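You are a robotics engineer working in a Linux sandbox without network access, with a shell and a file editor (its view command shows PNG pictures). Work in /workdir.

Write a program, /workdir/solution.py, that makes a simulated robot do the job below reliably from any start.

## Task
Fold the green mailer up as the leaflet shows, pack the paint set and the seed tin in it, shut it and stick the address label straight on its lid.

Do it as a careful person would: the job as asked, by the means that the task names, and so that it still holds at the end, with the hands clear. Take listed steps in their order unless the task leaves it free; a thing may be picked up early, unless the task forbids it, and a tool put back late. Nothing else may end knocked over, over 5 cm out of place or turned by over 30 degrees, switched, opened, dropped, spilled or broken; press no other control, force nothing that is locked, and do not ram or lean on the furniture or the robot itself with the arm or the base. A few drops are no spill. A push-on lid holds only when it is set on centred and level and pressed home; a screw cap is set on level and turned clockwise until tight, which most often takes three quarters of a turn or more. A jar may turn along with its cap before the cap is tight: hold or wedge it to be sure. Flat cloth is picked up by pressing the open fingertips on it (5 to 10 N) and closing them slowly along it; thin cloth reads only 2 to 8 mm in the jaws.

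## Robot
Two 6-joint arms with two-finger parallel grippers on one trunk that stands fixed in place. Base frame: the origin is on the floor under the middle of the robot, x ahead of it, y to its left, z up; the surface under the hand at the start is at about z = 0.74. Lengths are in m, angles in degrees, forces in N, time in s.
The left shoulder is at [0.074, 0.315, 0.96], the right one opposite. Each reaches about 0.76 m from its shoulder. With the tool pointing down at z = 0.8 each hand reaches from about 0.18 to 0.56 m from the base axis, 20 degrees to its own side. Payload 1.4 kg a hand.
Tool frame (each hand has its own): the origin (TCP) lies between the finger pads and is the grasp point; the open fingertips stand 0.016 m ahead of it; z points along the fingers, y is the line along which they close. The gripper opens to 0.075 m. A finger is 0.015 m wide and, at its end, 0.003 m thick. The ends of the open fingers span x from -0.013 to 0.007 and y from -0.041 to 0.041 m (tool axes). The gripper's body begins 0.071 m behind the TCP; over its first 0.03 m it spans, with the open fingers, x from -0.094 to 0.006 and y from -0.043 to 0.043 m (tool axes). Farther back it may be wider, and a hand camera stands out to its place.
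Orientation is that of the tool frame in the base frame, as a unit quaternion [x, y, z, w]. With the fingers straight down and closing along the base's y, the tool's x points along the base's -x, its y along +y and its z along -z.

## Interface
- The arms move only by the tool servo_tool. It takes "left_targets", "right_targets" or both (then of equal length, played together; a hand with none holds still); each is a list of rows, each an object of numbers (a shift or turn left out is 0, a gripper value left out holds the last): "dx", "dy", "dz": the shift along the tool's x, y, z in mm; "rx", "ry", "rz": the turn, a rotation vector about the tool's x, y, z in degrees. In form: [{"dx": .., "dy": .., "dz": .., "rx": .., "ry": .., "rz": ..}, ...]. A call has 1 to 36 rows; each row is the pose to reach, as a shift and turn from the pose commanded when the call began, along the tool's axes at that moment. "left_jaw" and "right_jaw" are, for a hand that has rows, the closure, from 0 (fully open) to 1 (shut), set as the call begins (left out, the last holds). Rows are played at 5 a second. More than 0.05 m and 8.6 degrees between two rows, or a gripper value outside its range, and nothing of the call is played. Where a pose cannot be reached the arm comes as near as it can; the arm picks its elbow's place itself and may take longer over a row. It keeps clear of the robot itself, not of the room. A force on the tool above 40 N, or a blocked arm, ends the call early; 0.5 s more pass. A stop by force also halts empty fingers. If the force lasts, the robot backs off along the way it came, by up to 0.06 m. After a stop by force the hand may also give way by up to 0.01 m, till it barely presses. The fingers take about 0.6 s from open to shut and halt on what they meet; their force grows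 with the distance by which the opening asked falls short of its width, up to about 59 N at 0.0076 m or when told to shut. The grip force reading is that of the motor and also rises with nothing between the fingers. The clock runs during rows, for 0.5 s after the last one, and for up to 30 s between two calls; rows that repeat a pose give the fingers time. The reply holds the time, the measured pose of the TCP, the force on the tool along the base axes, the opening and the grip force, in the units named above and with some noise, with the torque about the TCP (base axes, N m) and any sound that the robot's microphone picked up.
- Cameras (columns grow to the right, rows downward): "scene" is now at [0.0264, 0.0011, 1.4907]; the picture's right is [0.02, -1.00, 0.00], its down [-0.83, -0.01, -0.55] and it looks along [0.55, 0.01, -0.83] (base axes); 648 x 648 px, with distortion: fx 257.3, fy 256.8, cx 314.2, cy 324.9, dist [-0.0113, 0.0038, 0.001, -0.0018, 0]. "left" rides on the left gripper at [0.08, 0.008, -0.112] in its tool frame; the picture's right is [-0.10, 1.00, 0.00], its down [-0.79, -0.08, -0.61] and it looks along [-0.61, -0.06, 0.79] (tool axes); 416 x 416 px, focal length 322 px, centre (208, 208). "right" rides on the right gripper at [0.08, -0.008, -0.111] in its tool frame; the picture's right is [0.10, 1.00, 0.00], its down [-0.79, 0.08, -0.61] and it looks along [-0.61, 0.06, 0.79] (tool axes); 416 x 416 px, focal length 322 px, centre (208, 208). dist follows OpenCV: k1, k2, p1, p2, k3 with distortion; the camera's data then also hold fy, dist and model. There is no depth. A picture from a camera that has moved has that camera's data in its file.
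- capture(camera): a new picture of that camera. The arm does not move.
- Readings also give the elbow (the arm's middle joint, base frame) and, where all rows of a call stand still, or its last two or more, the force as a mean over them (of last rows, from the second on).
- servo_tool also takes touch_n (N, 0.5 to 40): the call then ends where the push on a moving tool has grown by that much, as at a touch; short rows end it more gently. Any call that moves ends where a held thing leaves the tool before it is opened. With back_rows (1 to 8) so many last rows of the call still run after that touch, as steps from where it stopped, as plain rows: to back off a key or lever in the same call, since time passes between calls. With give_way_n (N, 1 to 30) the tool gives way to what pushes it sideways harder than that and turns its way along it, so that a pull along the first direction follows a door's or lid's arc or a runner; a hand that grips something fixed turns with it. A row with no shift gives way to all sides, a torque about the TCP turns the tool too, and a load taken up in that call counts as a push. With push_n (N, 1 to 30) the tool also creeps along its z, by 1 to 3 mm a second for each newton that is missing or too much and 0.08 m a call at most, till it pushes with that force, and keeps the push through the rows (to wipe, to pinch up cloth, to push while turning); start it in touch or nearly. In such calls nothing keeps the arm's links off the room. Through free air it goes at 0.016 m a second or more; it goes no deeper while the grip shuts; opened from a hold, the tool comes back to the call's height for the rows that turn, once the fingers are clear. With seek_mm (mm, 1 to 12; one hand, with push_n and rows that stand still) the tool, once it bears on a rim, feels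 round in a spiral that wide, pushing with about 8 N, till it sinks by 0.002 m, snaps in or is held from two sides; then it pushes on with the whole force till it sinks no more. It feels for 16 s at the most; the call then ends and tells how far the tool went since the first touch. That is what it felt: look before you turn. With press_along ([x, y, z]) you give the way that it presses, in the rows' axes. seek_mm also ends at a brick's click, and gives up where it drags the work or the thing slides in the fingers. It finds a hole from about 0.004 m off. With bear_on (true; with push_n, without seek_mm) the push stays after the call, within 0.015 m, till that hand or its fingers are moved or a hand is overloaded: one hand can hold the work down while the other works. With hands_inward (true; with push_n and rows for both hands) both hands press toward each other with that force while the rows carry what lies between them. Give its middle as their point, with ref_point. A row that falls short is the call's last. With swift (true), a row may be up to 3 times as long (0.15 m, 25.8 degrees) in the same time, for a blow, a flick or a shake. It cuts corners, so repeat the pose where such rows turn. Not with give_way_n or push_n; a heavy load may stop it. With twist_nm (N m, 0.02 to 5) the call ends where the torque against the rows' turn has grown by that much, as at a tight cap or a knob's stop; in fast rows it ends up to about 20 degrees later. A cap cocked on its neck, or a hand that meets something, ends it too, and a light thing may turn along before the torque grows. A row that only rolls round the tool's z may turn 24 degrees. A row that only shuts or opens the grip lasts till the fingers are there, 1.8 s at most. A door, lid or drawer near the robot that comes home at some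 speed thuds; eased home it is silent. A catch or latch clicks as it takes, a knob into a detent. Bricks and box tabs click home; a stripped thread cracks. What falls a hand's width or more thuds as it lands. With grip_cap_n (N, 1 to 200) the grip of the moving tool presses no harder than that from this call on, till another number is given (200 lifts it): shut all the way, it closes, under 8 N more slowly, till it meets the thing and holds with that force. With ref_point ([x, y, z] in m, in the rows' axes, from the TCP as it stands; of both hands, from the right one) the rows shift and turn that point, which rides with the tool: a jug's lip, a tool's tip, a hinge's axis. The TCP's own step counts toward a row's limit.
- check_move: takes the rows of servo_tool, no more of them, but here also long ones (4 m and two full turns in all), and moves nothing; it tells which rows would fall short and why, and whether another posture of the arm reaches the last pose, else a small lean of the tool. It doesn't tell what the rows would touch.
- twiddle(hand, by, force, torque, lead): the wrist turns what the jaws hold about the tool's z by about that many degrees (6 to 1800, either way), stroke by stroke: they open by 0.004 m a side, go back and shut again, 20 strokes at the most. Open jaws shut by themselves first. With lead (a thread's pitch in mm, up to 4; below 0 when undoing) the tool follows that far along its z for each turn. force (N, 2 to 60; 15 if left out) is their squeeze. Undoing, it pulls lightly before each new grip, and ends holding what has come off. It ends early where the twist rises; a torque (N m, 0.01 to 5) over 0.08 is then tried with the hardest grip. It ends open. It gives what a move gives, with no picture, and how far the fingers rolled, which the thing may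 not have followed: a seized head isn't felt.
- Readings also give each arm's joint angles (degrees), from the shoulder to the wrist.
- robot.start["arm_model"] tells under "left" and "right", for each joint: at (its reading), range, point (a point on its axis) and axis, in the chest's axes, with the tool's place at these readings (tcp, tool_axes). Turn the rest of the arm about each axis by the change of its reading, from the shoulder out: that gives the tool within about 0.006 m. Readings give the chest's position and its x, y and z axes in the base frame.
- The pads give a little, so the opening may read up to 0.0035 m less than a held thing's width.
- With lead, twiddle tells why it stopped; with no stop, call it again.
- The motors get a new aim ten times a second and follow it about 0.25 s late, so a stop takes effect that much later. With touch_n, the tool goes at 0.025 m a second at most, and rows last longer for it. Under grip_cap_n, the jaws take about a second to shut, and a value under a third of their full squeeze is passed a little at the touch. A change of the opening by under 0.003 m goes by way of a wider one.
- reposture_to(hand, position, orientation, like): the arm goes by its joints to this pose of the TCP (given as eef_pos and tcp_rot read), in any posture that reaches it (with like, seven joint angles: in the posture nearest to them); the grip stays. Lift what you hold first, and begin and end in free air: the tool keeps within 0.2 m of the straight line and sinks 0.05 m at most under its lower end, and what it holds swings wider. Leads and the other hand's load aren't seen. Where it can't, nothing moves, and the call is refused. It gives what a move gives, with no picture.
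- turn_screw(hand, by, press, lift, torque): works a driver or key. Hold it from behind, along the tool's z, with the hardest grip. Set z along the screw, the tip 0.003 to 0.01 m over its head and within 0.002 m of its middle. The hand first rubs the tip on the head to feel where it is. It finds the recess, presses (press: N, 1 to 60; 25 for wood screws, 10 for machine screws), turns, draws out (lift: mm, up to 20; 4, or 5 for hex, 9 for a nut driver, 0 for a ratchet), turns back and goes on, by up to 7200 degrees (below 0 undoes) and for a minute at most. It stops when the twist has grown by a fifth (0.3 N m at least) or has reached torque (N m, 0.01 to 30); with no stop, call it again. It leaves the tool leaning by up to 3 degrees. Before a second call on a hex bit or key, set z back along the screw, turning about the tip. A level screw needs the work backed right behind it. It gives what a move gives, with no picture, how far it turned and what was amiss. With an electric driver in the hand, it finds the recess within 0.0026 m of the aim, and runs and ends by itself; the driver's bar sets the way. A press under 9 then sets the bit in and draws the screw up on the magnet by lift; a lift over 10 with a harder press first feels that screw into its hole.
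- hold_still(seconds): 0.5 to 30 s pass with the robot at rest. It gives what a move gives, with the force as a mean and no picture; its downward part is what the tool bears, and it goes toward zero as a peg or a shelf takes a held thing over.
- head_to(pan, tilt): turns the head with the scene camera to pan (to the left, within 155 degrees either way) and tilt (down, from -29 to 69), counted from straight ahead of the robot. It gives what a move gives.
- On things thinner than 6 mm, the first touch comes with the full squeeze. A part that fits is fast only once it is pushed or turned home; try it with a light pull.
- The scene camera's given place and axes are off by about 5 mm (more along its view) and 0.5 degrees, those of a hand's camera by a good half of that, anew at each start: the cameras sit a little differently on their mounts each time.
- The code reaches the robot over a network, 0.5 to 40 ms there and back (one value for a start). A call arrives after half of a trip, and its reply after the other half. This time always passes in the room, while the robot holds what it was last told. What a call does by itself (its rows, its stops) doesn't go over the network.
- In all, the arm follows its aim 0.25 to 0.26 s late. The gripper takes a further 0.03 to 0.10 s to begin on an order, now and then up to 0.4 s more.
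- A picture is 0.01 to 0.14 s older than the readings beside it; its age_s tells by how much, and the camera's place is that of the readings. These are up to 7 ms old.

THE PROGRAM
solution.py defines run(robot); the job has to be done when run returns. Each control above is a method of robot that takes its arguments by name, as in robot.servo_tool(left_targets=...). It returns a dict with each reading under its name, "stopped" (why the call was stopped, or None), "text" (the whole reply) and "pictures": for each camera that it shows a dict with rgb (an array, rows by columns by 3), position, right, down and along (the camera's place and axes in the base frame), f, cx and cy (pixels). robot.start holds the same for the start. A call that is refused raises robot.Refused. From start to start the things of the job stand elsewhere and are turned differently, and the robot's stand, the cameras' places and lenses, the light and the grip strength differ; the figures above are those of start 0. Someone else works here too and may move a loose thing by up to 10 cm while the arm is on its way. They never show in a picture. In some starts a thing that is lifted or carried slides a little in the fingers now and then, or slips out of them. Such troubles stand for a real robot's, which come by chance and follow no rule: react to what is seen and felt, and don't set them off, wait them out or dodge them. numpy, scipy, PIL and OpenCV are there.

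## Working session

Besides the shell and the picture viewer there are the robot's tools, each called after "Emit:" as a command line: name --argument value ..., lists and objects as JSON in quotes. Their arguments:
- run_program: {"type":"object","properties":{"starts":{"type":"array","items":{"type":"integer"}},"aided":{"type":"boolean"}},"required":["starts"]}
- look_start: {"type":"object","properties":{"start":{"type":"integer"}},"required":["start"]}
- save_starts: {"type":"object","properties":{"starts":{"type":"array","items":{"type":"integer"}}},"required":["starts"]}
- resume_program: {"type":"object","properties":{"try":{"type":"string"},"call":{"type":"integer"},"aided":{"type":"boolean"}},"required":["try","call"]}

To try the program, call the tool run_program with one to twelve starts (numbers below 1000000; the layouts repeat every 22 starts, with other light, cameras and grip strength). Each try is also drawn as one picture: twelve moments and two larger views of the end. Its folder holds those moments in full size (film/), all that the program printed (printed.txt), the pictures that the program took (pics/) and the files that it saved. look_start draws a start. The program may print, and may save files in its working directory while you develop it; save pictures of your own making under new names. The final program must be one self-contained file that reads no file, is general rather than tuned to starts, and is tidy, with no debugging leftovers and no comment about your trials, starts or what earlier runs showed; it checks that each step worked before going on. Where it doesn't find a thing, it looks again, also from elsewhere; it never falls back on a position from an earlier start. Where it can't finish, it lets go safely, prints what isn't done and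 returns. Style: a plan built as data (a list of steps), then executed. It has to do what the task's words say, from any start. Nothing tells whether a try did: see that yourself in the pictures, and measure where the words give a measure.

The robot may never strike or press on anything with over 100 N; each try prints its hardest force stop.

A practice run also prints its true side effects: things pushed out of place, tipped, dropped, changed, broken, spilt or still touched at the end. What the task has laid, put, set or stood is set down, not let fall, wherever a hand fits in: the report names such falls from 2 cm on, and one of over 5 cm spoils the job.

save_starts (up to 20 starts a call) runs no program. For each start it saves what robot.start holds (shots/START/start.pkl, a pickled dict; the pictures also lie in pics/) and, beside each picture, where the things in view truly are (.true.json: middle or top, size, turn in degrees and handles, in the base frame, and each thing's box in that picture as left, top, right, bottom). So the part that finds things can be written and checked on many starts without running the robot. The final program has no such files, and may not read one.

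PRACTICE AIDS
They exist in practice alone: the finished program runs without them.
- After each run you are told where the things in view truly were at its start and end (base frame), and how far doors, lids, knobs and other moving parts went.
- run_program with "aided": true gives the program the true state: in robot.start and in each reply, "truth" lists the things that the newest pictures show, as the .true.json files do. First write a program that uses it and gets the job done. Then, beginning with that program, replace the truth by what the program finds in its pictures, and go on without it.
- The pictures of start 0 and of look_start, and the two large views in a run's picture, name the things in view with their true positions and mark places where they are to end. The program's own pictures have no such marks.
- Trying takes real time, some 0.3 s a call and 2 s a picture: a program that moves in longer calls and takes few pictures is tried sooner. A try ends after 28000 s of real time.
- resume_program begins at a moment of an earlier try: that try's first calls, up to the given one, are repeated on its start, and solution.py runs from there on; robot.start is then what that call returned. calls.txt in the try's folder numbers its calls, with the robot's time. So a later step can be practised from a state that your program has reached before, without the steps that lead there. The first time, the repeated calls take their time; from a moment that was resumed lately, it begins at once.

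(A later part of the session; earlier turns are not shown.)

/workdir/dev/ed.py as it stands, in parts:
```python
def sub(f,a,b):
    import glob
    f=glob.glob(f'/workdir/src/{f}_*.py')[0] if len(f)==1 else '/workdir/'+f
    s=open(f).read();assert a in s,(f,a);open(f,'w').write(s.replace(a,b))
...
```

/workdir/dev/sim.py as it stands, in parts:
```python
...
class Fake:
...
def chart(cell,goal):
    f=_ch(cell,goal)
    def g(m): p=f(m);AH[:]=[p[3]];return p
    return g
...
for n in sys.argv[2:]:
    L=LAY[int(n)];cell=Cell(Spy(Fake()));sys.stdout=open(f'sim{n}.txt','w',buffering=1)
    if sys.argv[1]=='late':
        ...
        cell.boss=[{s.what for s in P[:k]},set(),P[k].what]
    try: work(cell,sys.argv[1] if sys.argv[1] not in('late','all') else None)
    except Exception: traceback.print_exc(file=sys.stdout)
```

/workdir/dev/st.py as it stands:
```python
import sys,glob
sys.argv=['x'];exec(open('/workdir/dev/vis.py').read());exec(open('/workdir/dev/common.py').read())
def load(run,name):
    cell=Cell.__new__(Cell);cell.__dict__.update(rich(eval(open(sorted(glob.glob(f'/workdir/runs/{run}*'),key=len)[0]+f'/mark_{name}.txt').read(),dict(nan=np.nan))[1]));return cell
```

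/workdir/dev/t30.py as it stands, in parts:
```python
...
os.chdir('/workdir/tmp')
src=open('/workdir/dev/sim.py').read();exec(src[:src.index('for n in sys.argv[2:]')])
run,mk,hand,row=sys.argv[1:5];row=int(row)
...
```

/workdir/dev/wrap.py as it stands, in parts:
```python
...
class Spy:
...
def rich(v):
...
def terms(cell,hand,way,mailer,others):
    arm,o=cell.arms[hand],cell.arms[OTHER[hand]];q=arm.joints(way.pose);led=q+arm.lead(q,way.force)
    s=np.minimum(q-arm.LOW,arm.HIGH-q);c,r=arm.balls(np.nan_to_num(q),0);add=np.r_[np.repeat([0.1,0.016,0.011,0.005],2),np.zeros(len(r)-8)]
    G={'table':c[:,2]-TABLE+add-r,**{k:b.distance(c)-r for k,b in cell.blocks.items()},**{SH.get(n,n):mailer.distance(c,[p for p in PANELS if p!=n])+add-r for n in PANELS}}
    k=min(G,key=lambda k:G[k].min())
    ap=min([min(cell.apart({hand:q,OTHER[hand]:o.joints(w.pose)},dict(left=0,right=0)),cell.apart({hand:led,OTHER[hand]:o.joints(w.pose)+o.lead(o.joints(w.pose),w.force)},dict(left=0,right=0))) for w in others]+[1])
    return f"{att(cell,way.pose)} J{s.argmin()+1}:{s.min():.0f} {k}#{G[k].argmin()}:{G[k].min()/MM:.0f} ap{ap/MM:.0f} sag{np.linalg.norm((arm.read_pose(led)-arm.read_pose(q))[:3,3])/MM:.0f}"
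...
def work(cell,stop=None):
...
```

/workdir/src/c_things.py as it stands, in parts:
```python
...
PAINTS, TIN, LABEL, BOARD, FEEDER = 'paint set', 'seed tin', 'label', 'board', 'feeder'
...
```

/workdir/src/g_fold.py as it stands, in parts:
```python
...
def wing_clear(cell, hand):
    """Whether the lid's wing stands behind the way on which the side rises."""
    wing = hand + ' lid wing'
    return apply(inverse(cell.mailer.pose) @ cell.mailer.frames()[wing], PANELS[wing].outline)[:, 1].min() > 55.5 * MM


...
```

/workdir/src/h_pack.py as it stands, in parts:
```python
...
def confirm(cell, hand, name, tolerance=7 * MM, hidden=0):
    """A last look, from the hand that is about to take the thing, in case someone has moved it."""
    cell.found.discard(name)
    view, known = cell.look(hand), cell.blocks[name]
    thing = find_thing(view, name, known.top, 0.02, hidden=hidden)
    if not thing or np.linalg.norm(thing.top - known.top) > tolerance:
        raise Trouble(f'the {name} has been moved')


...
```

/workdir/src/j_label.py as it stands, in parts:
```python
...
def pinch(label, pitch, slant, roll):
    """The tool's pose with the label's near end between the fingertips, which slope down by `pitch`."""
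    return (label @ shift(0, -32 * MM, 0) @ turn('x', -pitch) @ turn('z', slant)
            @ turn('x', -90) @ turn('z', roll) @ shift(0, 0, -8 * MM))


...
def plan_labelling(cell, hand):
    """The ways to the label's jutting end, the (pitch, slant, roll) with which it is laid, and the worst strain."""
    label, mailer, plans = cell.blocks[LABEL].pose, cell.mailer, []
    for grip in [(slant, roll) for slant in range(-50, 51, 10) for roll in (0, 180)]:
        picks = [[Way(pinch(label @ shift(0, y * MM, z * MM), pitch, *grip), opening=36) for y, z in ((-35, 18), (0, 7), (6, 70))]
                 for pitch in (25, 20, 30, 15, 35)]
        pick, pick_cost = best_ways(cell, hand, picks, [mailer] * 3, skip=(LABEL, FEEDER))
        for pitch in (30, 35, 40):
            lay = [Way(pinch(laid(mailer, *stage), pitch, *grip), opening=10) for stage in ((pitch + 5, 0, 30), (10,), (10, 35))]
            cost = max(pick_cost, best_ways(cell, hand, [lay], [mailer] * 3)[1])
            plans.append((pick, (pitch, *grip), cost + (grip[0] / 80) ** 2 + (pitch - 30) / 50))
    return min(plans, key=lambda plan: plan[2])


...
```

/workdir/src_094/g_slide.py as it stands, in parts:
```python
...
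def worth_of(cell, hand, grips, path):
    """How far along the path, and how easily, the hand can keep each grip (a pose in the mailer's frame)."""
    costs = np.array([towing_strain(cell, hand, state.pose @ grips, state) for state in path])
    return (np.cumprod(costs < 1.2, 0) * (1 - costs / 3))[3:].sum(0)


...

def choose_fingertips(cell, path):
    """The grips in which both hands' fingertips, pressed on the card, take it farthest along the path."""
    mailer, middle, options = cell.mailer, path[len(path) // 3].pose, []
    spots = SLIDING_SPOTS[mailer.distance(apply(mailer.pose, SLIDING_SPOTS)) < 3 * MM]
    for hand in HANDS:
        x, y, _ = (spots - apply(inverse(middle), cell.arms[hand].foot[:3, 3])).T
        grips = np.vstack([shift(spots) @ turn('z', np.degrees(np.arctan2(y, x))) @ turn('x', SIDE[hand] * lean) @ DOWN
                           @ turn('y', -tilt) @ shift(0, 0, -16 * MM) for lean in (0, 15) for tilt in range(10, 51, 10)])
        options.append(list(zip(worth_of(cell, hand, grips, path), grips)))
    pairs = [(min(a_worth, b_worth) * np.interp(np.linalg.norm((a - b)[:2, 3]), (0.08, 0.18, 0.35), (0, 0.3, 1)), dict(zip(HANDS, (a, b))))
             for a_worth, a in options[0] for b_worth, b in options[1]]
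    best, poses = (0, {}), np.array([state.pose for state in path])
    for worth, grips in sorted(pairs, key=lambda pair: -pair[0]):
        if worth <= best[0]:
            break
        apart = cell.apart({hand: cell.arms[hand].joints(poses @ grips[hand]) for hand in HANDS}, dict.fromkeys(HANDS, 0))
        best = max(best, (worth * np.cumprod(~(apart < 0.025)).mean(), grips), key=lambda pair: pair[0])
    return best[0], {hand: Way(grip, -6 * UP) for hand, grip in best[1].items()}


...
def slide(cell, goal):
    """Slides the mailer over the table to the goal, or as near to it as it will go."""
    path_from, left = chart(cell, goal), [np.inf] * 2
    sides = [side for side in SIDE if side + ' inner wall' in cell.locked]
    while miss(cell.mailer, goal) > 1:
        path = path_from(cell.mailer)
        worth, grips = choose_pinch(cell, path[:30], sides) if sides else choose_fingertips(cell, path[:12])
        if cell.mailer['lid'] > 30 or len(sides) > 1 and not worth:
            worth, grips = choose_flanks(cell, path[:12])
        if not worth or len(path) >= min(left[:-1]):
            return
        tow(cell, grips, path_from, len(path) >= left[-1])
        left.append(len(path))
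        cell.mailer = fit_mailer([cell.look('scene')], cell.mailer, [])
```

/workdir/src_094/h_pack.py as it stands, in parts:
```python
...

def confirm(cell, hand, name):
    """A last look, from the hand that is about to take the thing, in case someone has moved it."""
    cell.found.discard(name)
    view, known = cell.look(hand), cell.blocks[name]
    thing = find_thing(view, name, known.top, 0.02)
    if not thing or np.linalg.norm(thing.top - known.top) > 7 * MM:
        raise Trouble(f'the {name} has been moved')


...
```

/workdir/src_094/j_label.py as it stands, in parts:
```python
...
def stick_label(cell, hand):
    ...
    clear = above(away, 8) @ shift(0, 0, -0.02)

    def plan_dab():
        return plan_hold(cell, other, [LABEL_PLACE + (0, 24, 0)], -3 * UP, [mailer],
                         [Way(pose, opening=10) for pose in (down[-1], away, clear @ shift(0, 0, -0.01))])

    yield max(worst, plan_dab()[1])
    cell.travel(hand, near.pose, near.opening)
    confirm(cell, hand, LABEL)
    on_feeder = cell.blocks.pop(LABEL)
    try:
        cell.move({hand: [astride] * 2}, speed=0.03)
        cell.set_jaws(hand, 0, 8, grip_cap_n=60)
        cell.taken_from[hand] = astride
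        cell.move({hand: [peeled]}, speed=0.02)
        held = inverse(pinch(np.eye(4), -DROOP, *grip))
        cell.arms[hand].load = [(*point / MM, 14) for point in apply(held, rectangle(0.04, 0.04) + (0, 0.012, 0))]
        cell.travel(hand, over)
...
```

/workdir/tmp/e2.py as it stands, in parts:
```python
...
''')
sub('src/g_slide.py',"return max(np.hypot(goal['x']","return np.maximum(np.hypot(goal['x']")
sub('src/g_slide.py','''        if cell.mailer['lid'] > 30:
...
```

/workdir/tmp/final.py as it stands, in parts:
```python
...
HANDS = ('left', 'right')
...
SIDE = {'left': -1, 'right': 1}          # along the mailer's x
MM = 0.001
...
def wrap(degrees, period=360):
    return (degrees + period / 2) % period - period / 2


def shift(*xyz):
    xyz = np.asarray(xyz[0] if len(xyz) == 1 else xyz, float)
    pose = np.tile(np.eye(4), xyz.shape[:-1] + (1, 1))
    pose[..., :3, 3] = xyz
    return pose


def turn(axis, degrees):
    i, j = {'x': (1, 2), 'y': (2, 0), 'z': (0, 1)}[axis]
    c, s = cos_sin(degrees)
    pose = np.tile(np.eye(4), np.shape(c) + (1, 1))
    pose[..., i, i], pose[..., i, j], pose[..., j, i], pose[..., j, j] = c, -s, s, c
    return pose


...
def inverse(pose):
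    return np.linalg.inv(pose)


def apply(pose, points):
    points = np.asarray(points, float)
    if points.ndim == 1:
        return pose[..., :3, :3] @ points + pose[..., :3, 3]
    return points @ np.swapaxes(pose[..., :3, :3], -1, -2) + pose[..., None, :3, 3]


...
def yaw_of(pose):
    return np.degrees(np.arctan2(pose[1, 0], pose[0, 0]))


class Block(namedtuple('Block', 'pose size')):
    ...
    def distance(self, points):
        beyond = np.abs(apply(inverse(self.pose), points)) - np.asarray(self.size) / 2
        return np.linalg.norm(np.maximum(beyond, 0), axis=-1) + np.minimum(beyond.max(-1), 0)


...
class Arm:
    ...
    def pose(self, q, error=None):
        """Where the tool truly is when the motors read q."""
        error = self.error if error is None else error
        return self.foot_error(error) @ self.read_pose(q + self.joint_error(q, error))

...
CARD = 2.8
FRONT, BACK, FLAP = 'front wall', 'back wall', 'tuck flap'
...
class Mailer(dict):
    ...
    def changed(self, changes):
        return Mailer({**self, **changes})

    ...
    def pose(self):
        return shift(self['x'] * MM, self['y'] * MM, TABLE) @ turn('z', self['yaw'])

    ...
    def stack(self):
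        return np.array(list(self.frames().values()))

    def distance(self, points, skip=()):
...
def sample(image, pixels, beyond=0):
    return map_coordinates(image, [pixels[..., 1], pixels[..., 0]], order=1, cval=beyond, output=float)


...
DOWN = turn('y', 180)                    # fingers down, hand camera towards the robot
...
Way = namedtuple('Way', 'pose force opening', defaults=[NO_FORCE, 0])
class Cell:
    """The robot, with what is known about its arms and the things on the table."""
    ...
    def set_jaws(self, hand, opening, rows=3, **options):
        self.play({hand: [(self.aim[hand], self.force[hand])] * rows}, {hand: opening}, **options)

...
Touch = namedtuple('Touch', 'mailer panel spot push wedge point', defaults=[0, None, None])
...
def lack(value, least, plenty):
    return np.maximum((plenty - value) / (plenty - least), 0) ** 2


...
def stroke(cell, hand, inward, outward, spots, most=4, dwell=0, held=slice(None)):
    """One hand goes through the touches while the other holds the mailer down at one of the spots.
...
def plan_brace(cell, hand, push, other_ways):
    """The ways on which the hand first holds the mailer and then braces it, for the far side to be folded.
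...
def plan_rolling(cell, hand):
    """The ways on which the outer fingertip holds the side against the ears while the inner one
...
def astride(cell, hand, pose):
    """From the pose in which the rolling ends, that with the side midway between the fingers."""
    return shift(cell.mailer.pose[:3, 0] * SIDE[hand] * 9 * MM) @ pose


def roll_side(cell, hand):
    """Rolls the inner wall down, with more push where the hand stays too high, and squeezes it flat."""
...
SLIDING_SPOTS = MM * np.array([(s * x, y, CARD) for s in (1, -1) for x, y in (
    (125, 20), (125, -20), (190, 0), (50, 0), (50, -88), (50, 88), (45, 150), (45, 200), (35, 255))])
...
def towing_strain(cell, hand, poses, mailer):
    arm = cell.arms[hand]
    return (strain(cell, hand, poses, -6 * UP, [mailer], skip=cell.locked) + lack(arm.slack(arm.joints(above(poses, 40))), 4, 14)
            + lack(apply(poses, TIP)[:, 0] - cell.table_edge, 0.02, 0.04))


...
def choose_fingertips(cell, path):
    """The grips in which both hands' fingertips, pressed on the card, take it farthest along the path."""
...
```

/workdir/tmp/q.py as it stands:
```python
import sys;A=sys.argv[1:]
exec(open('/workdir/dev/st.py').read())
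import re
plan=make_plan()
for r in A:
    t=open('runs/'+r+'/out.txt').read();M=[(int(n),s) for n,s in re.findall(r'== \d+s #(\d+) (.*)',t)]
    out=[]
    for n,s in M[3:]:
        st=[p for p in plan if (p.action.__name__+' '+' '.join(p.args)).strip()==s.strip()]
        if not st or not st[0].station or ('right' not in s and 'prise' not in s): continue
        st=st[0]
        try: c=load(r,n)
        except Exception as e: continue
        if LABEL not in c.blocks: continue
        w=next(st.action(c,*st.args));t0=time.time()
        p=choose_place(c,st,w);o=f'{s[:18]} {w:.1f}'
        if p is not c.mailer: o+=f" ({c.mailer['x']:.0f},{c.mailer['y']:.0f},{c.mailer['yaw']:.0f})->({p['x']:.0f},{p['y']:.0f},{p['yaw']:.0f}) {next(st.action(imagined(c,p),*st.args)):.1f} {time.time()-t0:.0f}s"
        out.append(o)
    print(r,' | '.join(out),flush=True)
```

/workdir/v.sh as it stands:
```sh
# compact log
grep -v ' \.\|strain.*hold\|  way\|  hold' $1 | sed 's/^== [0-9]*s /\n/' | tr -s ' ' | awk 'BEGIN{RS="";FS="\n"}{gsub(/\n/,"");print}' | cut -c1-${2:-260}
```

```bash
cd /workdir; cp src_094/c_things.py src_094/h_pack.py src_094/j_label.py src/; cat > tmp/e.py <<'E'
exec(open('/workdir/dev/ed.py').read())
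sub('h',"def confirm(cell, hand, name):","def confirm(cell, hand, name, tolerance=7 * MM):")
sub('h',"known.top) > 7 * MM:","known.top) > tolerance:")
sub('j',"    confirm(cell, hand, LABEL)\n","    confirm(cell, hand, LABEL, 11 * MM)\n    cell.set_jaws(hand, astride.opening)\n")
sub('j',"""        picks = [[Way(pinch(label @ shift(0, y * MM, z * MM), pitch, *grip), opening=36) for y, z in ((-35, 18), (0, 7), (6, 70))]
                 for pitch in (25, 20, 30, 15, 35)]""","""        picks = [[Way(pinch(label @ shift(0, y * MM, z * MM), pitch, *grip), opening=opening)
                  for y, z, opening in ((-35, 18, 58), (0, 7, 36), (6, 70, 36))] for pitch in (25, 20, 30, 15, 35)]""")
E
python3 tmp/e.py; cat src/*.py | awk 'length>126{print NR": "$0}'; sleep 100; for n in 5 1; do sh v.sh tmp/sim$n.txt 130 | tail -n +5; done
```

```text
222:         """Centres and radii of balls that fill the arm, whole or up to its elbow: fingers in pairs from their tips, then the rest."""
1232:     options = [[Way(cell.mailer.at(s * 87, 0, 67) @ ATTITUDES[i] @ shift(19 * MM, 0, 0), np.array([0, 0, -12]))] * len(mailers)
1337:     up = arc(mailer, {BACK: 137, 'lid': 10}, 'lid', spot, (0.3, 1.5)) + [Touch(mailer.changed({BACK: 142, 'lid': 16}), 'lid', spot, 2)]
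1401:     options = [[way(state.frames()[names[0]], tilt, *row[1:]) for state, row in zip(states, stages)] for tilt in range(25, 51, 5)]
1535:         return np.array([np.abs(wrap(values - mailer[key], 360 if key == 'yaw' else 1e4)).argmin() for key, values in PLACES.items()])
1552:         path = np.array([[values[0] + i * (values[1] - values[0]) for i, values in zip(place, PLACES.values())] for place in trail], float)
1553:         ends = [(mailer['x'], mailer['y'], near[2] + wrap(mailer['yaw'] - near[2])) for mailer, near in ((start, path[0]), (goal, path[-1]))]
1562:     return (strain(cell, hand, poses, -6 * UP, [mailer], skip=cell.locked) + lack(arm.slack(arm.joints(above(poses, 40))), 4, 14)
1592:     pairs = [(min(a_worth, b_worth) * np.interp(np.linalg.norm((a - b)[:2, 3]), (0.08, 0.18, 0.35), (0, 0.3, 1)), dict(zip(HANDS, (a, b))))
1617:     return np.maximum(np.hypot(goal['x'] - mailer['x'], goal['y'] - mailer['y']) / 10, abs(wrap(goal['yaw'] - mailer['yaw'])) / 4)
1644:     cell.move({hand: [Way(pose, force(hand))] * 3 for hand, pose in poses.items()}, jaws=dict.fromkeys(grips, 0), grip_cap_n=40)
1662:         slips = {hand: apply(inverse(cell.mailer.pose) @ poses[hand], TIP) - apply(grip.pose, TIP) for hand, grip in grips.items()}
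1754:         drops = [[Way(above(grasp(mailer.at(BERTH[name], y, CARD + height / 2) @ turn('z', 90 + yaw), tilt), z), opening=width + 10)
1784:         room = min(thing.distance(swept).min() for key, thing in [*cell.blocks.items(), (None, cell.mailer)] if key not in (name, BOARD))
1787:         plans.append((cost + min(plan_picking(cell, hand, name, goal.pose)[1], 2) + min(lack(room, 0.01, 0.03), 1) + off_board, cost, ways, goal))
1815:     cell.arms[hand].load = [(*apply(held, (x * MM, 0, 0)) / MM, width / 2 + 3) for x in np.linspace(-0.6, 0.6, 5) * (length - width)]
2034:             lay = [Way(pinch(laid(mailer, *stage), pitch, *grip), opening=10) for stage in ((pitch + 5, 0, 30), (10,), (10, 35))]
2119:     spots = apply(label, [(x * MM, y * MM, 0) for x, onward in ((0, 1), (16, -1), (-16, 1)) for y in np.linspace(31, -31, 6) * onward])
2123:     return min(((hand, *best_ways(cell, hand, options, [cell.mailer] * len(spots))) for hand in HANDS), key=lambda plan: plan[2])
2172:                  [*[f'fold the {ear} in' for ear in ears], f'prise the {hand} side up', f'lean the lid off the {hand} side'], ease=1.4),
2173:             Step(f'roll the {hand} side in', roll_side, [hand], FOLDING, {outer: (75, 90), top: (0, 80), inner: (155, 180)}, ease=1.6),
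2174:             Step(f"click the {hand} side's tabs home", seat_side, [hand], None, {inner: (155, 180)}, [f'roll the {hand} side in'],
2186:         *[Step(f'fold the {wing} in', fold_wing, [hand], SHUTTING, {wing: (78, 88)}, ease=2) for hand, wing in zip(HANDS, wings)],
2214:         return ((x - max(station.x, least)) / 70) ** 2 + ((y + 10) / 200) ** 2 + (wrap(yaw - station.yaw) / 45) ** 2 + lack(x, least - 15, least)
2238:             cell.move({hand: [cell.pose(hand)]}, jaws={} if hand in cell.taken_from else {hand: min(cell.grip(hand) + 15, OPEN)})
2241:                 exits = np.array([above(pose, up) @ shift(0, 0, -back * MM) for up, back in ((40, 0), (25, 25), (5, 40), (15, 0))])
#116 crease_front left  strain 1.3 -> slide 390 30 -75 (14s) tow [-190, 0] [190, 0] 2x -> 387 30 -77
#158 raise_back left  strain 1.4 
#198 stand_front left  strain 0.3 
#235 stand_back left  strain 0.5 
#276 fold_ear left back wall  strain 0.8 
#315 fold_ear left front wall  strain 0.4 
#354 fold_ear right back wall  strain 1.0 
#389 fold_ear right front wall  strain 0.2 
#424 prise_side left  strain 0.4 
#462 prise_side right 
#110 crease_front left  strain 1.3 -> slide 400 50 -80 (13s) tow [-191, -1] [126, -21] 2x -> 397 50 -80
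#158 raise_back left  strain 1.4 
#200 stand_front left  strain 0.3 
#237 stand_back left  strain 0.6 
#278 fold_ear left back wall  strain 0.7 
#317 fold_ear left front wall  strain 0.3 
#356 fold_ear right back wall  strain 1.0 
#391 fold_ear right front wall  strain 0.2 
#426 prise_side left  strain 0.4 
#464 prise_side right 
```

```bash
cd /workdir; cat > dev/wrapl.py <<'E'
import glob,tokenize,io,ast
W=120
def once(src):
    L=src.split('\n');stack=[];C={}
    toks=list(tokenize.generate_tokens(io.StringIO(src).readline));inf=0
    for a,t in zip([None]+toks,toks):
        r,c=t.start
        if t.type==tokenize.FSTRING_END: inf-=1;continue
        if not inf and stack and a and a.end[0]==r and r<=len(L) and len(L[r-1])>W and '#' not in L[r-1] and t.string not in ')]}\n':
            kind=0 if t.string=='for' else 1 if a.string==',' else 1.5 if t.string in('if','else','and','or') else 2 if t.string in '+@' and L[r-1][c-1]==' ' and L[r-1][c+1]==' ' else None
            seg=L[r-1][:c].rsplit(' for ',1)
            if kind==1 and len(seg)>1 and ' in ' not in seg[1]: kind=None
            if kind is not None and c-1<=W and stack[-1]+len(L[r-1])-c<=W and c-stack[-1]>8:
                C.setdefault(r,[]).append((len(stack)*3+kind+(c/200 if kind==0 else abs(c-95)/100),c,stack[-1]))
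        if t.type==tokenize.FSTRING_START: inf+=1
        if not inf and t.type==tokenize.OP:
            if t.string in '([{': stack.append(c+1)
            elif t.string in ')]}': stack.pop()
    for r in sorted(C,reverse=True):
        _,c,i=min(C[r]);L[r-1:r]=[L[r-1][:c].rstrip(),' '*i+L[r-1][c:]]
    return '\n'.join(L)
for f in sorted(glob.glob('/workdir/src/*.py')):
    s=open(f).read();n=once(s);assert ast.dump(ast.parse(s))==ast.dump(ast.parse(n));open(f,'w').write(n)
E
rm -rf src_pre; cp -r src src_pre; python3 dev/wrapl.py; diff -r src_pre src | grep '^>' | cut -c3-; echo ======; awk 'length>120{print FILENAME":"FNR": "$0}' src/*.py
```

```text
                ('wall top', side + ' outer wall', 156.4, 0,
                 [(156.4, -53.4), (163, -53.3), (163, 53.3), (156.4, 53.4)]),
        slopes = [np.gradient(self.tint) / (np.abs(blurred(self.tint, 2)) + 25),
                  np.gradient(1.3 * np.log(self.light + 20))]
CORNERS = np.array([np.vstack([panel.outline] + [panel.outline[-1]] * (8 - len(panel.outline)))
                    for panel in PANELS.values()])
    keep = ~covered & (slant > 0.03) & (sample(view.hidden, pixels, 1) < 0.1) & ((points - eye)
                                                                                 @ view.pose[:3, 2] > 0.03)
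    things = {'leaflet': Block(foot @ turn('y', 20) @ shift(0.05, 0, 0.14), (0.1, 0.44, 0.32))
              if length > 0.3 else None}
    things[BOARD] = find_thing(view, BOARD, (0.5, 0, TABLE + SIZES[BOARD][2]), 0.6,
                               5 * paleness.clip(0.02, 0.15) * bright)
        (a, a_radii), (b, b_radii) = [self.arms[hand].balls(q[hand], (opening or self.opening)[hand], True)
                                      for hand in HANDS]
            self.move({hand: [Way(way.pose, along * np.clip(planned + extra, 0, most))]},
                      jaws={hand: way.opening}, **options)
            return np.vstack([np.linspace(a, b, 2 + int(np.abs(b - a).max() / step))[1:]
                              for a, b in zip(stops, stops[1:])])
    poses = (shift(cell.mailer.at(0, 50, 0)[:3, 3]
                   + random.uniform((-0.15, -0.17, 0.06), (0.1, 0.17, 0.15), (count, 3)))
    options = [[Way(cell.mailer.at(s * 87, 0, 67) @ ATTITUDES[i] @ shift(19 * MM, 0, 0),
                    np.array([0, 0, -12]))] * len(mailers)
    cell.move({hand: outward if gone > len(inward) - 3 else [Way(way.pose) for way in inward[gone - 1::-1]]},
              speed=0.08)
    yield from prise(cell, hand, hand + ' lid wing', (s * 136, 187), [(-s * 50, 187), (-s * 20, 187)],
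                     [(11, 32), (5, 50)])
    ways, hold, worst = plan_pair(cell, hand, entry + up + ease + down, [(0, -73), (s * 25, -73)],
                                  held=slice(-len(down)))
    up = arc(mailer, {BACK: 137, 'lid': 10}, 'lid', spot,
             (0.3, 1.5)) + [Touch(mailer.changed({BACK: 142, 'lid': 16}), 'lid', spot, 2)]
    yield from stroke(cell, hand, [Touch(mailer, ear, (s * 150, y * 1.1, 12)), Touch(mailer, ear, (x, y, 10))] + fold,
                      ease,
        tip = shift(apply(wall, (0, height * MM, -CARD / 2 * MM))) @ turn('z', mailer['yaw']) @ shift(s * gap * MM,
                                                                                                      0, 0)
    options = [[way(state.frames()[names[0]], tilt, *row[1:]) for state, row in zip(states, stages)]
               for tilt in range(25, 51, 5)]
        cell.move({hand: [Way(above(pose, -depth - 2) @ turn('y', rock * way), -drag * UP)
                          for way in (0, 1, -1, 1, -1, 0)]})
            for *angles, x, push in ((93, 9, 40, 174, 4), (95, 16, 54, 177, 6), (96, 30, 72, 181, 6),
                                     (96, 48, 90, 185, 4),
    return room, np.broadcast_to((PLACES['x'][:, None, None] + points[..., 0].mean(1)) * MM - cell.table_edge,
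                                 room.shape)
        return np.array([np.abs(wrap(values - mailer[key], 360 if key == 'yaw' else 1e4)).argmin()
                         for key, values in PLACES.items()])
        last, to_go = to_go, np.minimum(to_go, grey_erosion(to_go, structure=-lengths.reshape(3, 3, 3), mode='wrap')
                                        + toll)
        path = np.array([[values[0] + i * (values[1] - values[0]) for i, values in zip(place, PLACES.values())]
                         for place in trail], float)
        ends = [(mailer['x'], mailer['y'], near[2] + wrap(mailer['yaw'] - near[2]))
                for mailer, near in ((start, path[0]), (goal, path[-1]))]
    return (strain(cell, hand, poses, -6 * UP, [mailer], skip=cell.locked)
            + lack(arm.slack(arm.joints(above(poses, 40))), 4, 14)
                           @ turn('y', -tilt) @ shift(0, 0, -16 * MM)
                           for lean in (0, 15) for tilt in range(10, 51, 10)])
    pairs = [(min(a_worth, b_worth) * np.interp(np.linalg.norm((a - b)[:2, 3]), (0.08, 0.18, 0.35), (0, 0.3, 1)),
              dict(zip(HANDS, (a, b))))
        apart = cell.apart({hand: cell.arms[hand].joints(poses @ grips[hand]) for hand in HANDS},
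                           dict.fromkeys(HANDS, 0))
    return np.maximum(np.hypot(goal['x'] - mailer['x'], goal['y'] - mailer['y']) / 10,
                      abs(wrap(goal['yaw'] - mailer['yaw'])) / 4)
                 for share in (0.25, 0.5, 0.75, 1)] for count in (2, 1) for keys in combinations(PLACES, count)),
               key=cost)
    cell.move({hand: [Way(pose, force(hand))] * 3 for hand, pose in poses.items()},
              jaws=dict.fromkeys(grips, 0), grip_cap_n=40)
        slips = {hand: apply(inverse(cell.mailer.pose) @ poses[hand], TIP) - apply(grip.pose, TIP)
                 for hand, grip in grips.items()}
        return np.r_[point[:2],
                     TABLE + SIZES[name][2] + (CARD * MM if in_box(cell, point) else SIZES[BOARD][2] * on_board)]
    for near in (cell.last_seen.pop(name, cell.blocks.get(name, cell.blocks[BOARD]).top),
                 (board + box) / 2, box, board):
        drops = [[Way(above(grasp(mailer.at(BERTH[name], y, CARD + height / 2) @ turn('z', 90 + yaw), tilt), z),
                      opening=width + 10)
        room = min(thing.distance(swept).min()
                   for key, thing in [*cell.blocks.items(), (None, cell.mailer)] if key not in (name, BOARD))
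        plans.append((cost + min(plan_picking(cell, hand, name, goal.pose)[1], 2)
                      + min(lack(room, 0.01, 0.03), 1) + off_board, cost, ways, goal))
    cell.arms[hand].load = [(*apply(held, (x * MM, 0, 0)) / MM, width / 2 + 3)
                            for x in np.linspace(-0.6, 0.6, 5) * (length - width)]
    options = [[Way(shift(crest) @ attitude @ shift(0, 0, -15 * MM), -push * UP, 20)
                for crest, push in zip(crests, pushes)]
    stages = [(lid, flap, 43, 15, 68, 0, 0), (lid, flap + 4, 43, 0, 68, 0.8, -0.4),
              (45, flap / 2 + 41, 42, 0, 68, 1.8, -1.1),
            lay = [Way(pinch(laid(mailer, *stage), pitch, *grip), opening=10)
                   for stage in ((pitch + 5, 0, 30), (10,), (10, 35))]
    spots = apply(label, [(x * MM, y * MM, 0)
                          for x, onward in ((0, 1), (16, -1), (-16, 1)) for y in np.linspace(31, -31, 6) * onward])
    return min(((hand, *best_ways(cell, hand, options, [cell.mailer] * len(spots))) for hand in HANDS),
               key=lambda plan: plan[2])
        Step('crease the front wall', crease_front, ['left'], REARING, {FRONT: (20, 36)},
             ['prise a lid wing up'], ease=1.8),
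        Step('crease the back wall', raise_back, ['left'], FOLDING, {BACK: (28, 45)},
             ['prise a lid wing up'], ease=1.8),
        *[Step(f'fold the {hand} {end} ear in', fold_ear, [hand, end + ' wall'], FOLDING,
               {f'{hand} {end} ear': (70, 82)})
            Step(f'raise the {hand} side', raise_side, [hand], FOLDING,
                 {outer: (28, 50), top: (0, 32), inner: (30, 54)},
                 [*[f'fold the {ear} in' for ear in ears], f'prise the {hand} side up',
                  f'lean the lid off the {hand} side'], ease=1.4),
            Step(f'roll the {hand} side in', roll_side, [hand], FOLDING,
                 {outer: (75, 90), top: (0, 80), inner: (155, 180)}, ease=1.6),
            Step(f"click the {hand} side's tabs home", seat_side, [hand], None, {inner: (155, 180)},
                 [f'roll the {hand} side in'],
        *[Step(f'fold the {wing} in', fold_wing, [hand], SHUTTING, {wing: (78, 88)}, ease=2)
          for hand, wing in zip(HANDS, wings)],
        Step('leave the lid shut', press_lid, ['left'], None, {'lid': (86, 92)},
             proof=lambda cell: cell.mailer['lid'] >= 86)]
            cell.move({hand: [cell.pose(hand)]},
                      jaws={} if hand in cell.taken_from else {hand: min(cell.grip(hand) + 15, OPEN)})
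                exits = np.array([above(pose, up) @ shift(0, 0, -back * MM)
                                  for up, back in ((40, 0), (25, 25), (5, 40), (15, 0))])
======
src/a_base.py:222:         """Centres and radii of balls that fill the arm, whole or up to its elbow: fingers in pairs from their tips, then the rest."""
src/i_shut.py:86:     """With the backs of the fingers, pushes the flap's edge towards the lid's crease: so the flap folds and the lid stays."""
src/i_shut.py:109:     """One fingertip pushes the flap in behind the front wall; the other one then closes on the lid and brings it down."""
src/k_plan.py:89:         return ((x - max(station.x, least)) / 70) ** 2 + ((y + 10) / 200) ** 2 + (wrap(yaw - station.yaw) / 45) ** 2 + lack(x, least - 15, least)
```

```bash
cd /workdir; cat > tmp/e.py <<'E'
import re,glob
def rs(old,new):
    pat=r'\s+'.join(map(re.escape,old.split()));k=0
    for f in glob.glob('/workdir/src/*.py'):
        s,n=re.subn(pat,lambda m:new,open(f).read());k+=n;open(f,'w').write(s)
    assert k==1,(k,old)
rs("keep = ~covered & (slant > 0.03) & (sample(view.hidden, pixels, 1) < 0.1) & ((points - eye) @ view.pose[:3, 2] > 0.03)",
"ahead = (points - eye) @ view.pose[:3, 2] > 0.03\n    keep = ahead & ~covered & (slant > 0.03) & (sample(view.hidden, pixels, 1) < 0.1)")
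rs("'lid', spot, (0.3, 1.5)) + [Touch(mailer.changed({BACK: 142, 'lid': 16}), 'lid', spot, 2)]","'lid', spot, (0.3, 1.5))\n    up.append(Touch(mailer.changed({BACK: 142, 'lid': 16}), 'lid', spot, 2))")
rs("yield from stroke(cell, hand, [Touch(mailer, ear, (s * 150, y * 1.1, 12)), Touch(mailer, ear, (x, y, 10))] + fold, ease, [(-s * 30, 0)",
"entry = [Touch(mailer, ear, (s * 150, y * 1.1, 12)), Touch(mailer, ear, (x, y, 10))]\n    yield from stroke(cell, hand, entry + fold, ease, [(-s * 30, 0)")
rs("tip = shift(apply(wall, (0, height * MM, -CARD / 2 * MM))) @ turn('z', mailer['yaw']) @ shift(s * gap * MM, 0, 0)",
"tip = (shift(apply(wall, (0, height * MM, -CARD / 2 * MM))) @ turn('z', mailer['yaw'])\n               @ shift(s * gap * MM, 0, 0))")
rs("(96, 48, 90, 185, 4), (95, 58,","(96, 48, 90, 185, 4), (95, 58,")
rs("[f'roll the {hand} side in'], lambda","[f'roll the {hand} side in'], lambda")
rs("""(45, flap / 2 + 41, 42, 0, 68, 1.8, -1.1),
              (45, 83, 42, 0, 68, 2.6, -1.3), (44, 92, 42, 0, 68, 3.2, -1.1), (43,""","""(45, flap / 2 + 41, 42, 0, 68, 1.8, -1.1), (45, 83, 42, 0, 68, 2.6, -1.3),
              (44, 92, 42, 0, 68, 3.2, -1.1), (43,""")
rs("whole or up to its elbow: fingers in pairs","whole or up to its elbow: fingers in\n        pairs")
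rs("the lid's crease: so the flap folds and the lid stays.","the lid's crease: so the flap\n    folds and the lid stays.")
rs("then closes on the lid and brings it down.","then closes on the lid\n    and brings it down.")
rs("return ((x - max(station.x, least)) / 70) ** 2 + ((y + 10) / 200) ** 2 + (wrap(yaw - station.yaw) / 45) ** 2 + lack(x, least - 15, least)",
"return (((x - max(station.x, least)) / 70) ** 2 + ((y + 10) / 200) ** 2 + (wrap(yaw - station.yaw) / 45) ** 2\n                + lack(x, least - 15, least))")
E
python3 tmp/e.py; grep -n "ahead" src/b_sight.py; cat src/*.py > tmp/final.py; python3 -m py_compile tmp/final.py; sleep 120;  for n in 5 1; do sh v.sh tmp/sim$n.txt 150 | tail -n +14; done
```

```text
127:    pixels, ahead, aside = view.project([points, placed(frames, panels, local + np.cross((0, 0, MM), normals)), past])
128:    outward = unit((ahead - pixels)[:, ::-1] * (1, -1))
130:    ahead = (points - eye) @ view.pose[:3, 2] > 0.03
131:    keep = ahead & ~covered & (slant > 0.03) & (sample(view.hidden, pixels, 1) < 0.1)
#462 prise_side right  strain 6.7 -> slide 400 40 -65 (7s) tow [-51, -1] [190, -1] 0x -> 397 40 -67
#512 raise_side left  strain 1.2 (5s)
#571 roll_side left  strain 5.6 -> slide 400 40 -80 While trying to roll the left side in: the hands have no room for it at Trouble prepare FAILED
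#583 roll_side left  strain 5.6 -> slide 420 70 -85 While trying to roll the left side in: the hands have no room for it at Trouble prepare FAILED
#595 roll_side left  strain 5.6 -> slide 420 70 -85 While trying to roll the left side in: the hands have no room for it at Trouble prepare FAILED
#607 roll_side left  strain 5.6 -> slide 420 70 -85 (1s)While trying to roll the left side in: the hands have no room for it at Trouble prepare FAILED
#464 prise_side right  strain 6.6 -> slide 400 20 -110 (5s) tow [-125, -21] [126, 19] 2x -> 397 23 -108
#522 raise_side left  strain 99.0 -> slide 410 50 -85 (21s) tow [-126, -21] [126, -21] 2x -> 410 50 -85
#601 roll_side left  strain 1.5 
#652 seat_side left 
#667 lean_lid right  strain 1.6 
#688 raise_side right  strain 6.4 -> slide 400 -30 -105 (23s) tow [-90, 9] 2x -> 397 -27 -105
#769 roll_side right  strain 1.9 (2s)
#816 seat_side right 
#831 locate left seed tin 
#835 pack left seed tin  strain 0.6 
#871 locate left paint set 
#875 pack left paint set  strain 0.6 
#909 fold_wing left  strain 0.7 
```

```bash
cd /workdir; sed -i '130s/ahead/in_front/;131s/ahead/in_front/' src/b_sight.py; cat > tmp/q2.py <<'E'
exec(open('/workdir/dev/st.py').read())
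def ld(n):
    cell=Cell.__new__(Cell);cell.__dict__.update(rich(eval(open(f'/workdir/tmp/mark_{n}.txt').read(),dict(nan=np.nan))[1]));return cell
c=ld(571);m=c.mailer;print({k:round(v) for k,v in m.items()},c.table_edge)
for k,b in c.blocks.items(): print(k,np.round(b.top/MM),round(yaw_of(b.pose)))
ways,w=plan_rolling(c,'left');(hold,brace),cost=plan_brace(c,'right',7,ways[-4:]);print(w,cost,terms(c,'right',hold,m,ways[-4:]),[terms(c,'left',w,m,[]) for w in ways[:3]])
goal=m.changed(dict(x=400,y=40,yaw=-80));path=chart(c,goal)(m);print([(round(p['x']),round(p['y']),round(p['yaw'])) for p in path])
for mg in ({LABEL:.018,FEEDER:.005},{LABEL:.01},{}):
    MARGINS=mg;print(mg,choose_fingertips(c,path[:12])[0],next(roll_side(c,'left')))
    spots = SLIDING_SPOTS[m.distance(apply(m.pose, SLIDING_SPOTS)) < 3 * MM]
    for hand in HANDS:
        x, y, _ = (spots - apply(inverse(m.pose), c.arms[hand].foot[:3, 3])).T
        for rolls,leans in (((0,),(0,15)),((0,-30,30,-60,60),(0,15,30))):
            g=np.array([shift(spots) @ turn('z', np.degrees(np.arctan2(y, x))) @ turn('x', SIDE[hand] * lean) @turn('z',r)@ DOWN@ turn('y', -tilt) @ shift(0, 0, -16 * MM) for r in rolls for lean in leans for tilt in range(10, 51, 10)])
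            print(hand,np.round(towing_strain(c,hand,m.pose@g.reshape(-1,4,4),m).reshape(len(g),-1).min(0),1))
print(spots/MM)
E
python3 tmp/q2.py; sh v.sh tmp/sim1.txt 150 | tail -n +27
```

```text
{'x': 397, 'y': 40, 'yaw': -67, 'left lid wing': 25, 'front wall': 83, 'back wall': 83, 'lid': 4, 'left back ear': 82, 'left front ear': 82, 'right back ear': 82, 'right front ear': 82, 'left inner wall': 54, 'right inner wall': 18, 'left outer wall': 50, 'left wall top': 32} 0.23400000000000043
stand [  0.   0. 896.] 0
mast [ -20.    0. 1600.] 0
leaflet [ 858.   48. 1014.] 7
seed tin [404. 405. 767.] 173
paint set [393. 316. 767.] 173
board [399. 363. 749.] 173
label [ 418. -260.  815.] -98
feeder [ 464. -266.  815.] -98
5.575339094085757 0.21219723370360968 [lean45@-0 cam@180] J4:32 feeder#30:19 ap63 sag32 ['[lean53@-148 cam@-71] J3:1 stand#28:-2 ap1000 sag0', '[lean53@-148 cam@-71] J3:8 Li#7:-6 ap1000 sag2', '[lean51@-147 cam@-71] J3:12 Li#11:-10 ap1000 sag8']
[(397, 40, -67), (398, 43, -68), (399, 47, -71), (400, 47, -75), (400, 43, -78), (400, 40, -80)]
{'label': 0.018, 'feeder': 0.005} 0 5.575339094085757
left [1.6 0.6 0.9 2.3]
left [0.9 0.1 0.  0. ]
right [0.  0.  0.2 0.1]
right [0.  0.  0.1 0.1]
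{'label': 0.01} 0 5.575339094085757
left [1.6 0.6 0.9 2.3]
left [0.9 0.1 0.  0. ]
right [0.  0.  0.2 0.1]
right [0.  0.  0.1 0.1]
{} 0 5.575339094085757
left [1.6 0.6 0.9 2.3]
left [0.9 0.1 0.  0. ]
right [0.  0.  0.2 0.1]
right [0.  0.  0.1 0.1]
[[125.   20.    2.8]
 [125.  -20.    2.8]
 [ 50.    0.    2.8]
 [-50.    0.    2.8]]
#954 fold_wing right  strain 0.8 
#999 fold_flap left  strain 1.1 
```

```bash
cd /workdir; cat > tmp/e.py <<'E'
exec(open('/workdir/dev/ed.py').read())
f='src/g_slide.py'
sub(f,"def choose_fingertips(cell, path):","def choose_fingertips(cell, path, rolls=(0,)):")
sub(f,"""@ turn('x', SIDE[hand] * lean) @ DOWN
                           @ turn('y', -tilt) @ shift(0, 0, -16 * MM)
                           for lean in (0, 15) for tilt in range(10, 51, 10)])
        options.append(list(zip(worth_of(cell, hand, grips, path), grips)))""","""@ turn('x', SIDE[hand] * lean)
                           @ turn('z', roll) @ DOWN @ turn('y', -tilt) @ shift(0, 0, -16 * MM)
                           for roll in rolls for lean in (0, 15) for tilt in range(10, 51, 10)])
        options.append([(worth, grip) for worth, grip in zip(worth_of(cell, hand, grips, path), grips) if worth])""")
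sub(f,"""        if cell.mailer['lid'] > 30 or len""","""        if not sides and not worth:
            worth, grips = choose_fingertips(cell, path[:12], (0, 30, -30, 60, -60))
        if cell.mailer['lid'] > 30 or len""")
sub('dev/sim.py',"    try: work(","""    if os.environ.get('MARK'):
        cell.__dict__.update(rich(eval(open(os.environ['MARK']).read(),dict(nan=np.nan))[1]));FK.P=dict(cell.command)
    try: work(""")
sub('dev/sim.py',"Spy(Fake())","Spy(FK:=Fake())")
E
python3 tmp/e.py; cp tmp/mark_571.txt tmp/m571.txt; export OMP_NUM_THREADS=1; sh v.sh tmp/sim1.txt 150 | tail -n +28; pkill -f sim.py; (MARK=m571.txt timeout 100 python3 dev/sim.py all 5 > tmp/s5.log 2>&1 &);  timeout 100 python3 dev/sim.py late 20; cat tmp/s5.log; sh v.sh tmp/sim5.txt 150;  sh v.sh tmp/sim20.txt 150
```

```text
#999 fold_flap left  strain 1.1 
#1032 lower_lid left  strain 0.6 
#1059 curl_flap left  strain 0.2 
#1099 tuck_flap left  strain 0.9 
#1139 square_walls left 
#0 roll_side left  strain 5.6 -> slide 400 40 -80  tow [-50, -1] [126, -21] 1x -> 400 40 -80
#69 seat_side left 
#84 lean_lid right  strain 1.7 
#105 raise_side right  strain 7.8 -> slide 390 0 -105 (36s)
#0 locate left seed tin 
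#3 pack left seed tin  strain 0.6 
#34 locate left paint set 
#38 pack left paint set  strain 0.7 
#72 fold_wing left  strain 0.8 
#117 fold_wing right  strain 0.7 
#162 fold_flap left  strain 0.4 
#191 lower_lid left  strain 0.3 
#218 curl_flap left  strain 0.5 
#258 tuck_flap left  strain 1.2 
#298 square_walls left  strain 0.1 
#328 press_lid left 
#347 locate_label right 
#351 stick_label right  strain 1.9 -> slide 430 -10 -90 (1s) tow [-97, 0] [97, 0] 0x -> 427 -10 -90
#409 press_label  strain 0.0 ALL DONE 631 cpu 61
```

```bash
cd /workdir; sed -i 's/> 55.5 \* MM/> 56.5 * MM/' src/g_fold.py; export OMP_NUM_THREADS=1; cp tmp/mark_105.txt tmp/m105.txt; (MARK=m105.txt timeout 85 python3 dev/sim.py all 5 > tmp/s5.log 2>&1 &); timeout 85 python3 tmp/q.py 093_start42 093_start26 093_start31 | grep ^09; cat tmp/s5.log; sh v.sh tmp/sim5.txt 150; python3 dev/build.py light; python3 -m py_compile solution.py; rm -rf src_095; cp -r src src_095
```

```text
grep: tmp/sim5.txt: binary file matches
```

```bash
cd /workdir; pgrep -fa sim.py; tr -d '\000' < tmp/sim5.txt > tmp/x.txt; sh v.sh tmp/x.txt 150
```

```text
#0 lean_lid right RETRY strain 1.7 
#21 raise_side right  strain 7.8 -> slide 390 0 -105 (37s) tow [-90, 9] 2x -> 387 3 -105
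#96 roll_side right  strain 1.9 (2s)
#143 seat_side right 
#158 locate left seed tin 
#180 roll_side right  strain 1.9 (2s)
#227 seat_side right 
#242 locate left seed tin 
#246 pack left seed tin  strain 0.6 
```

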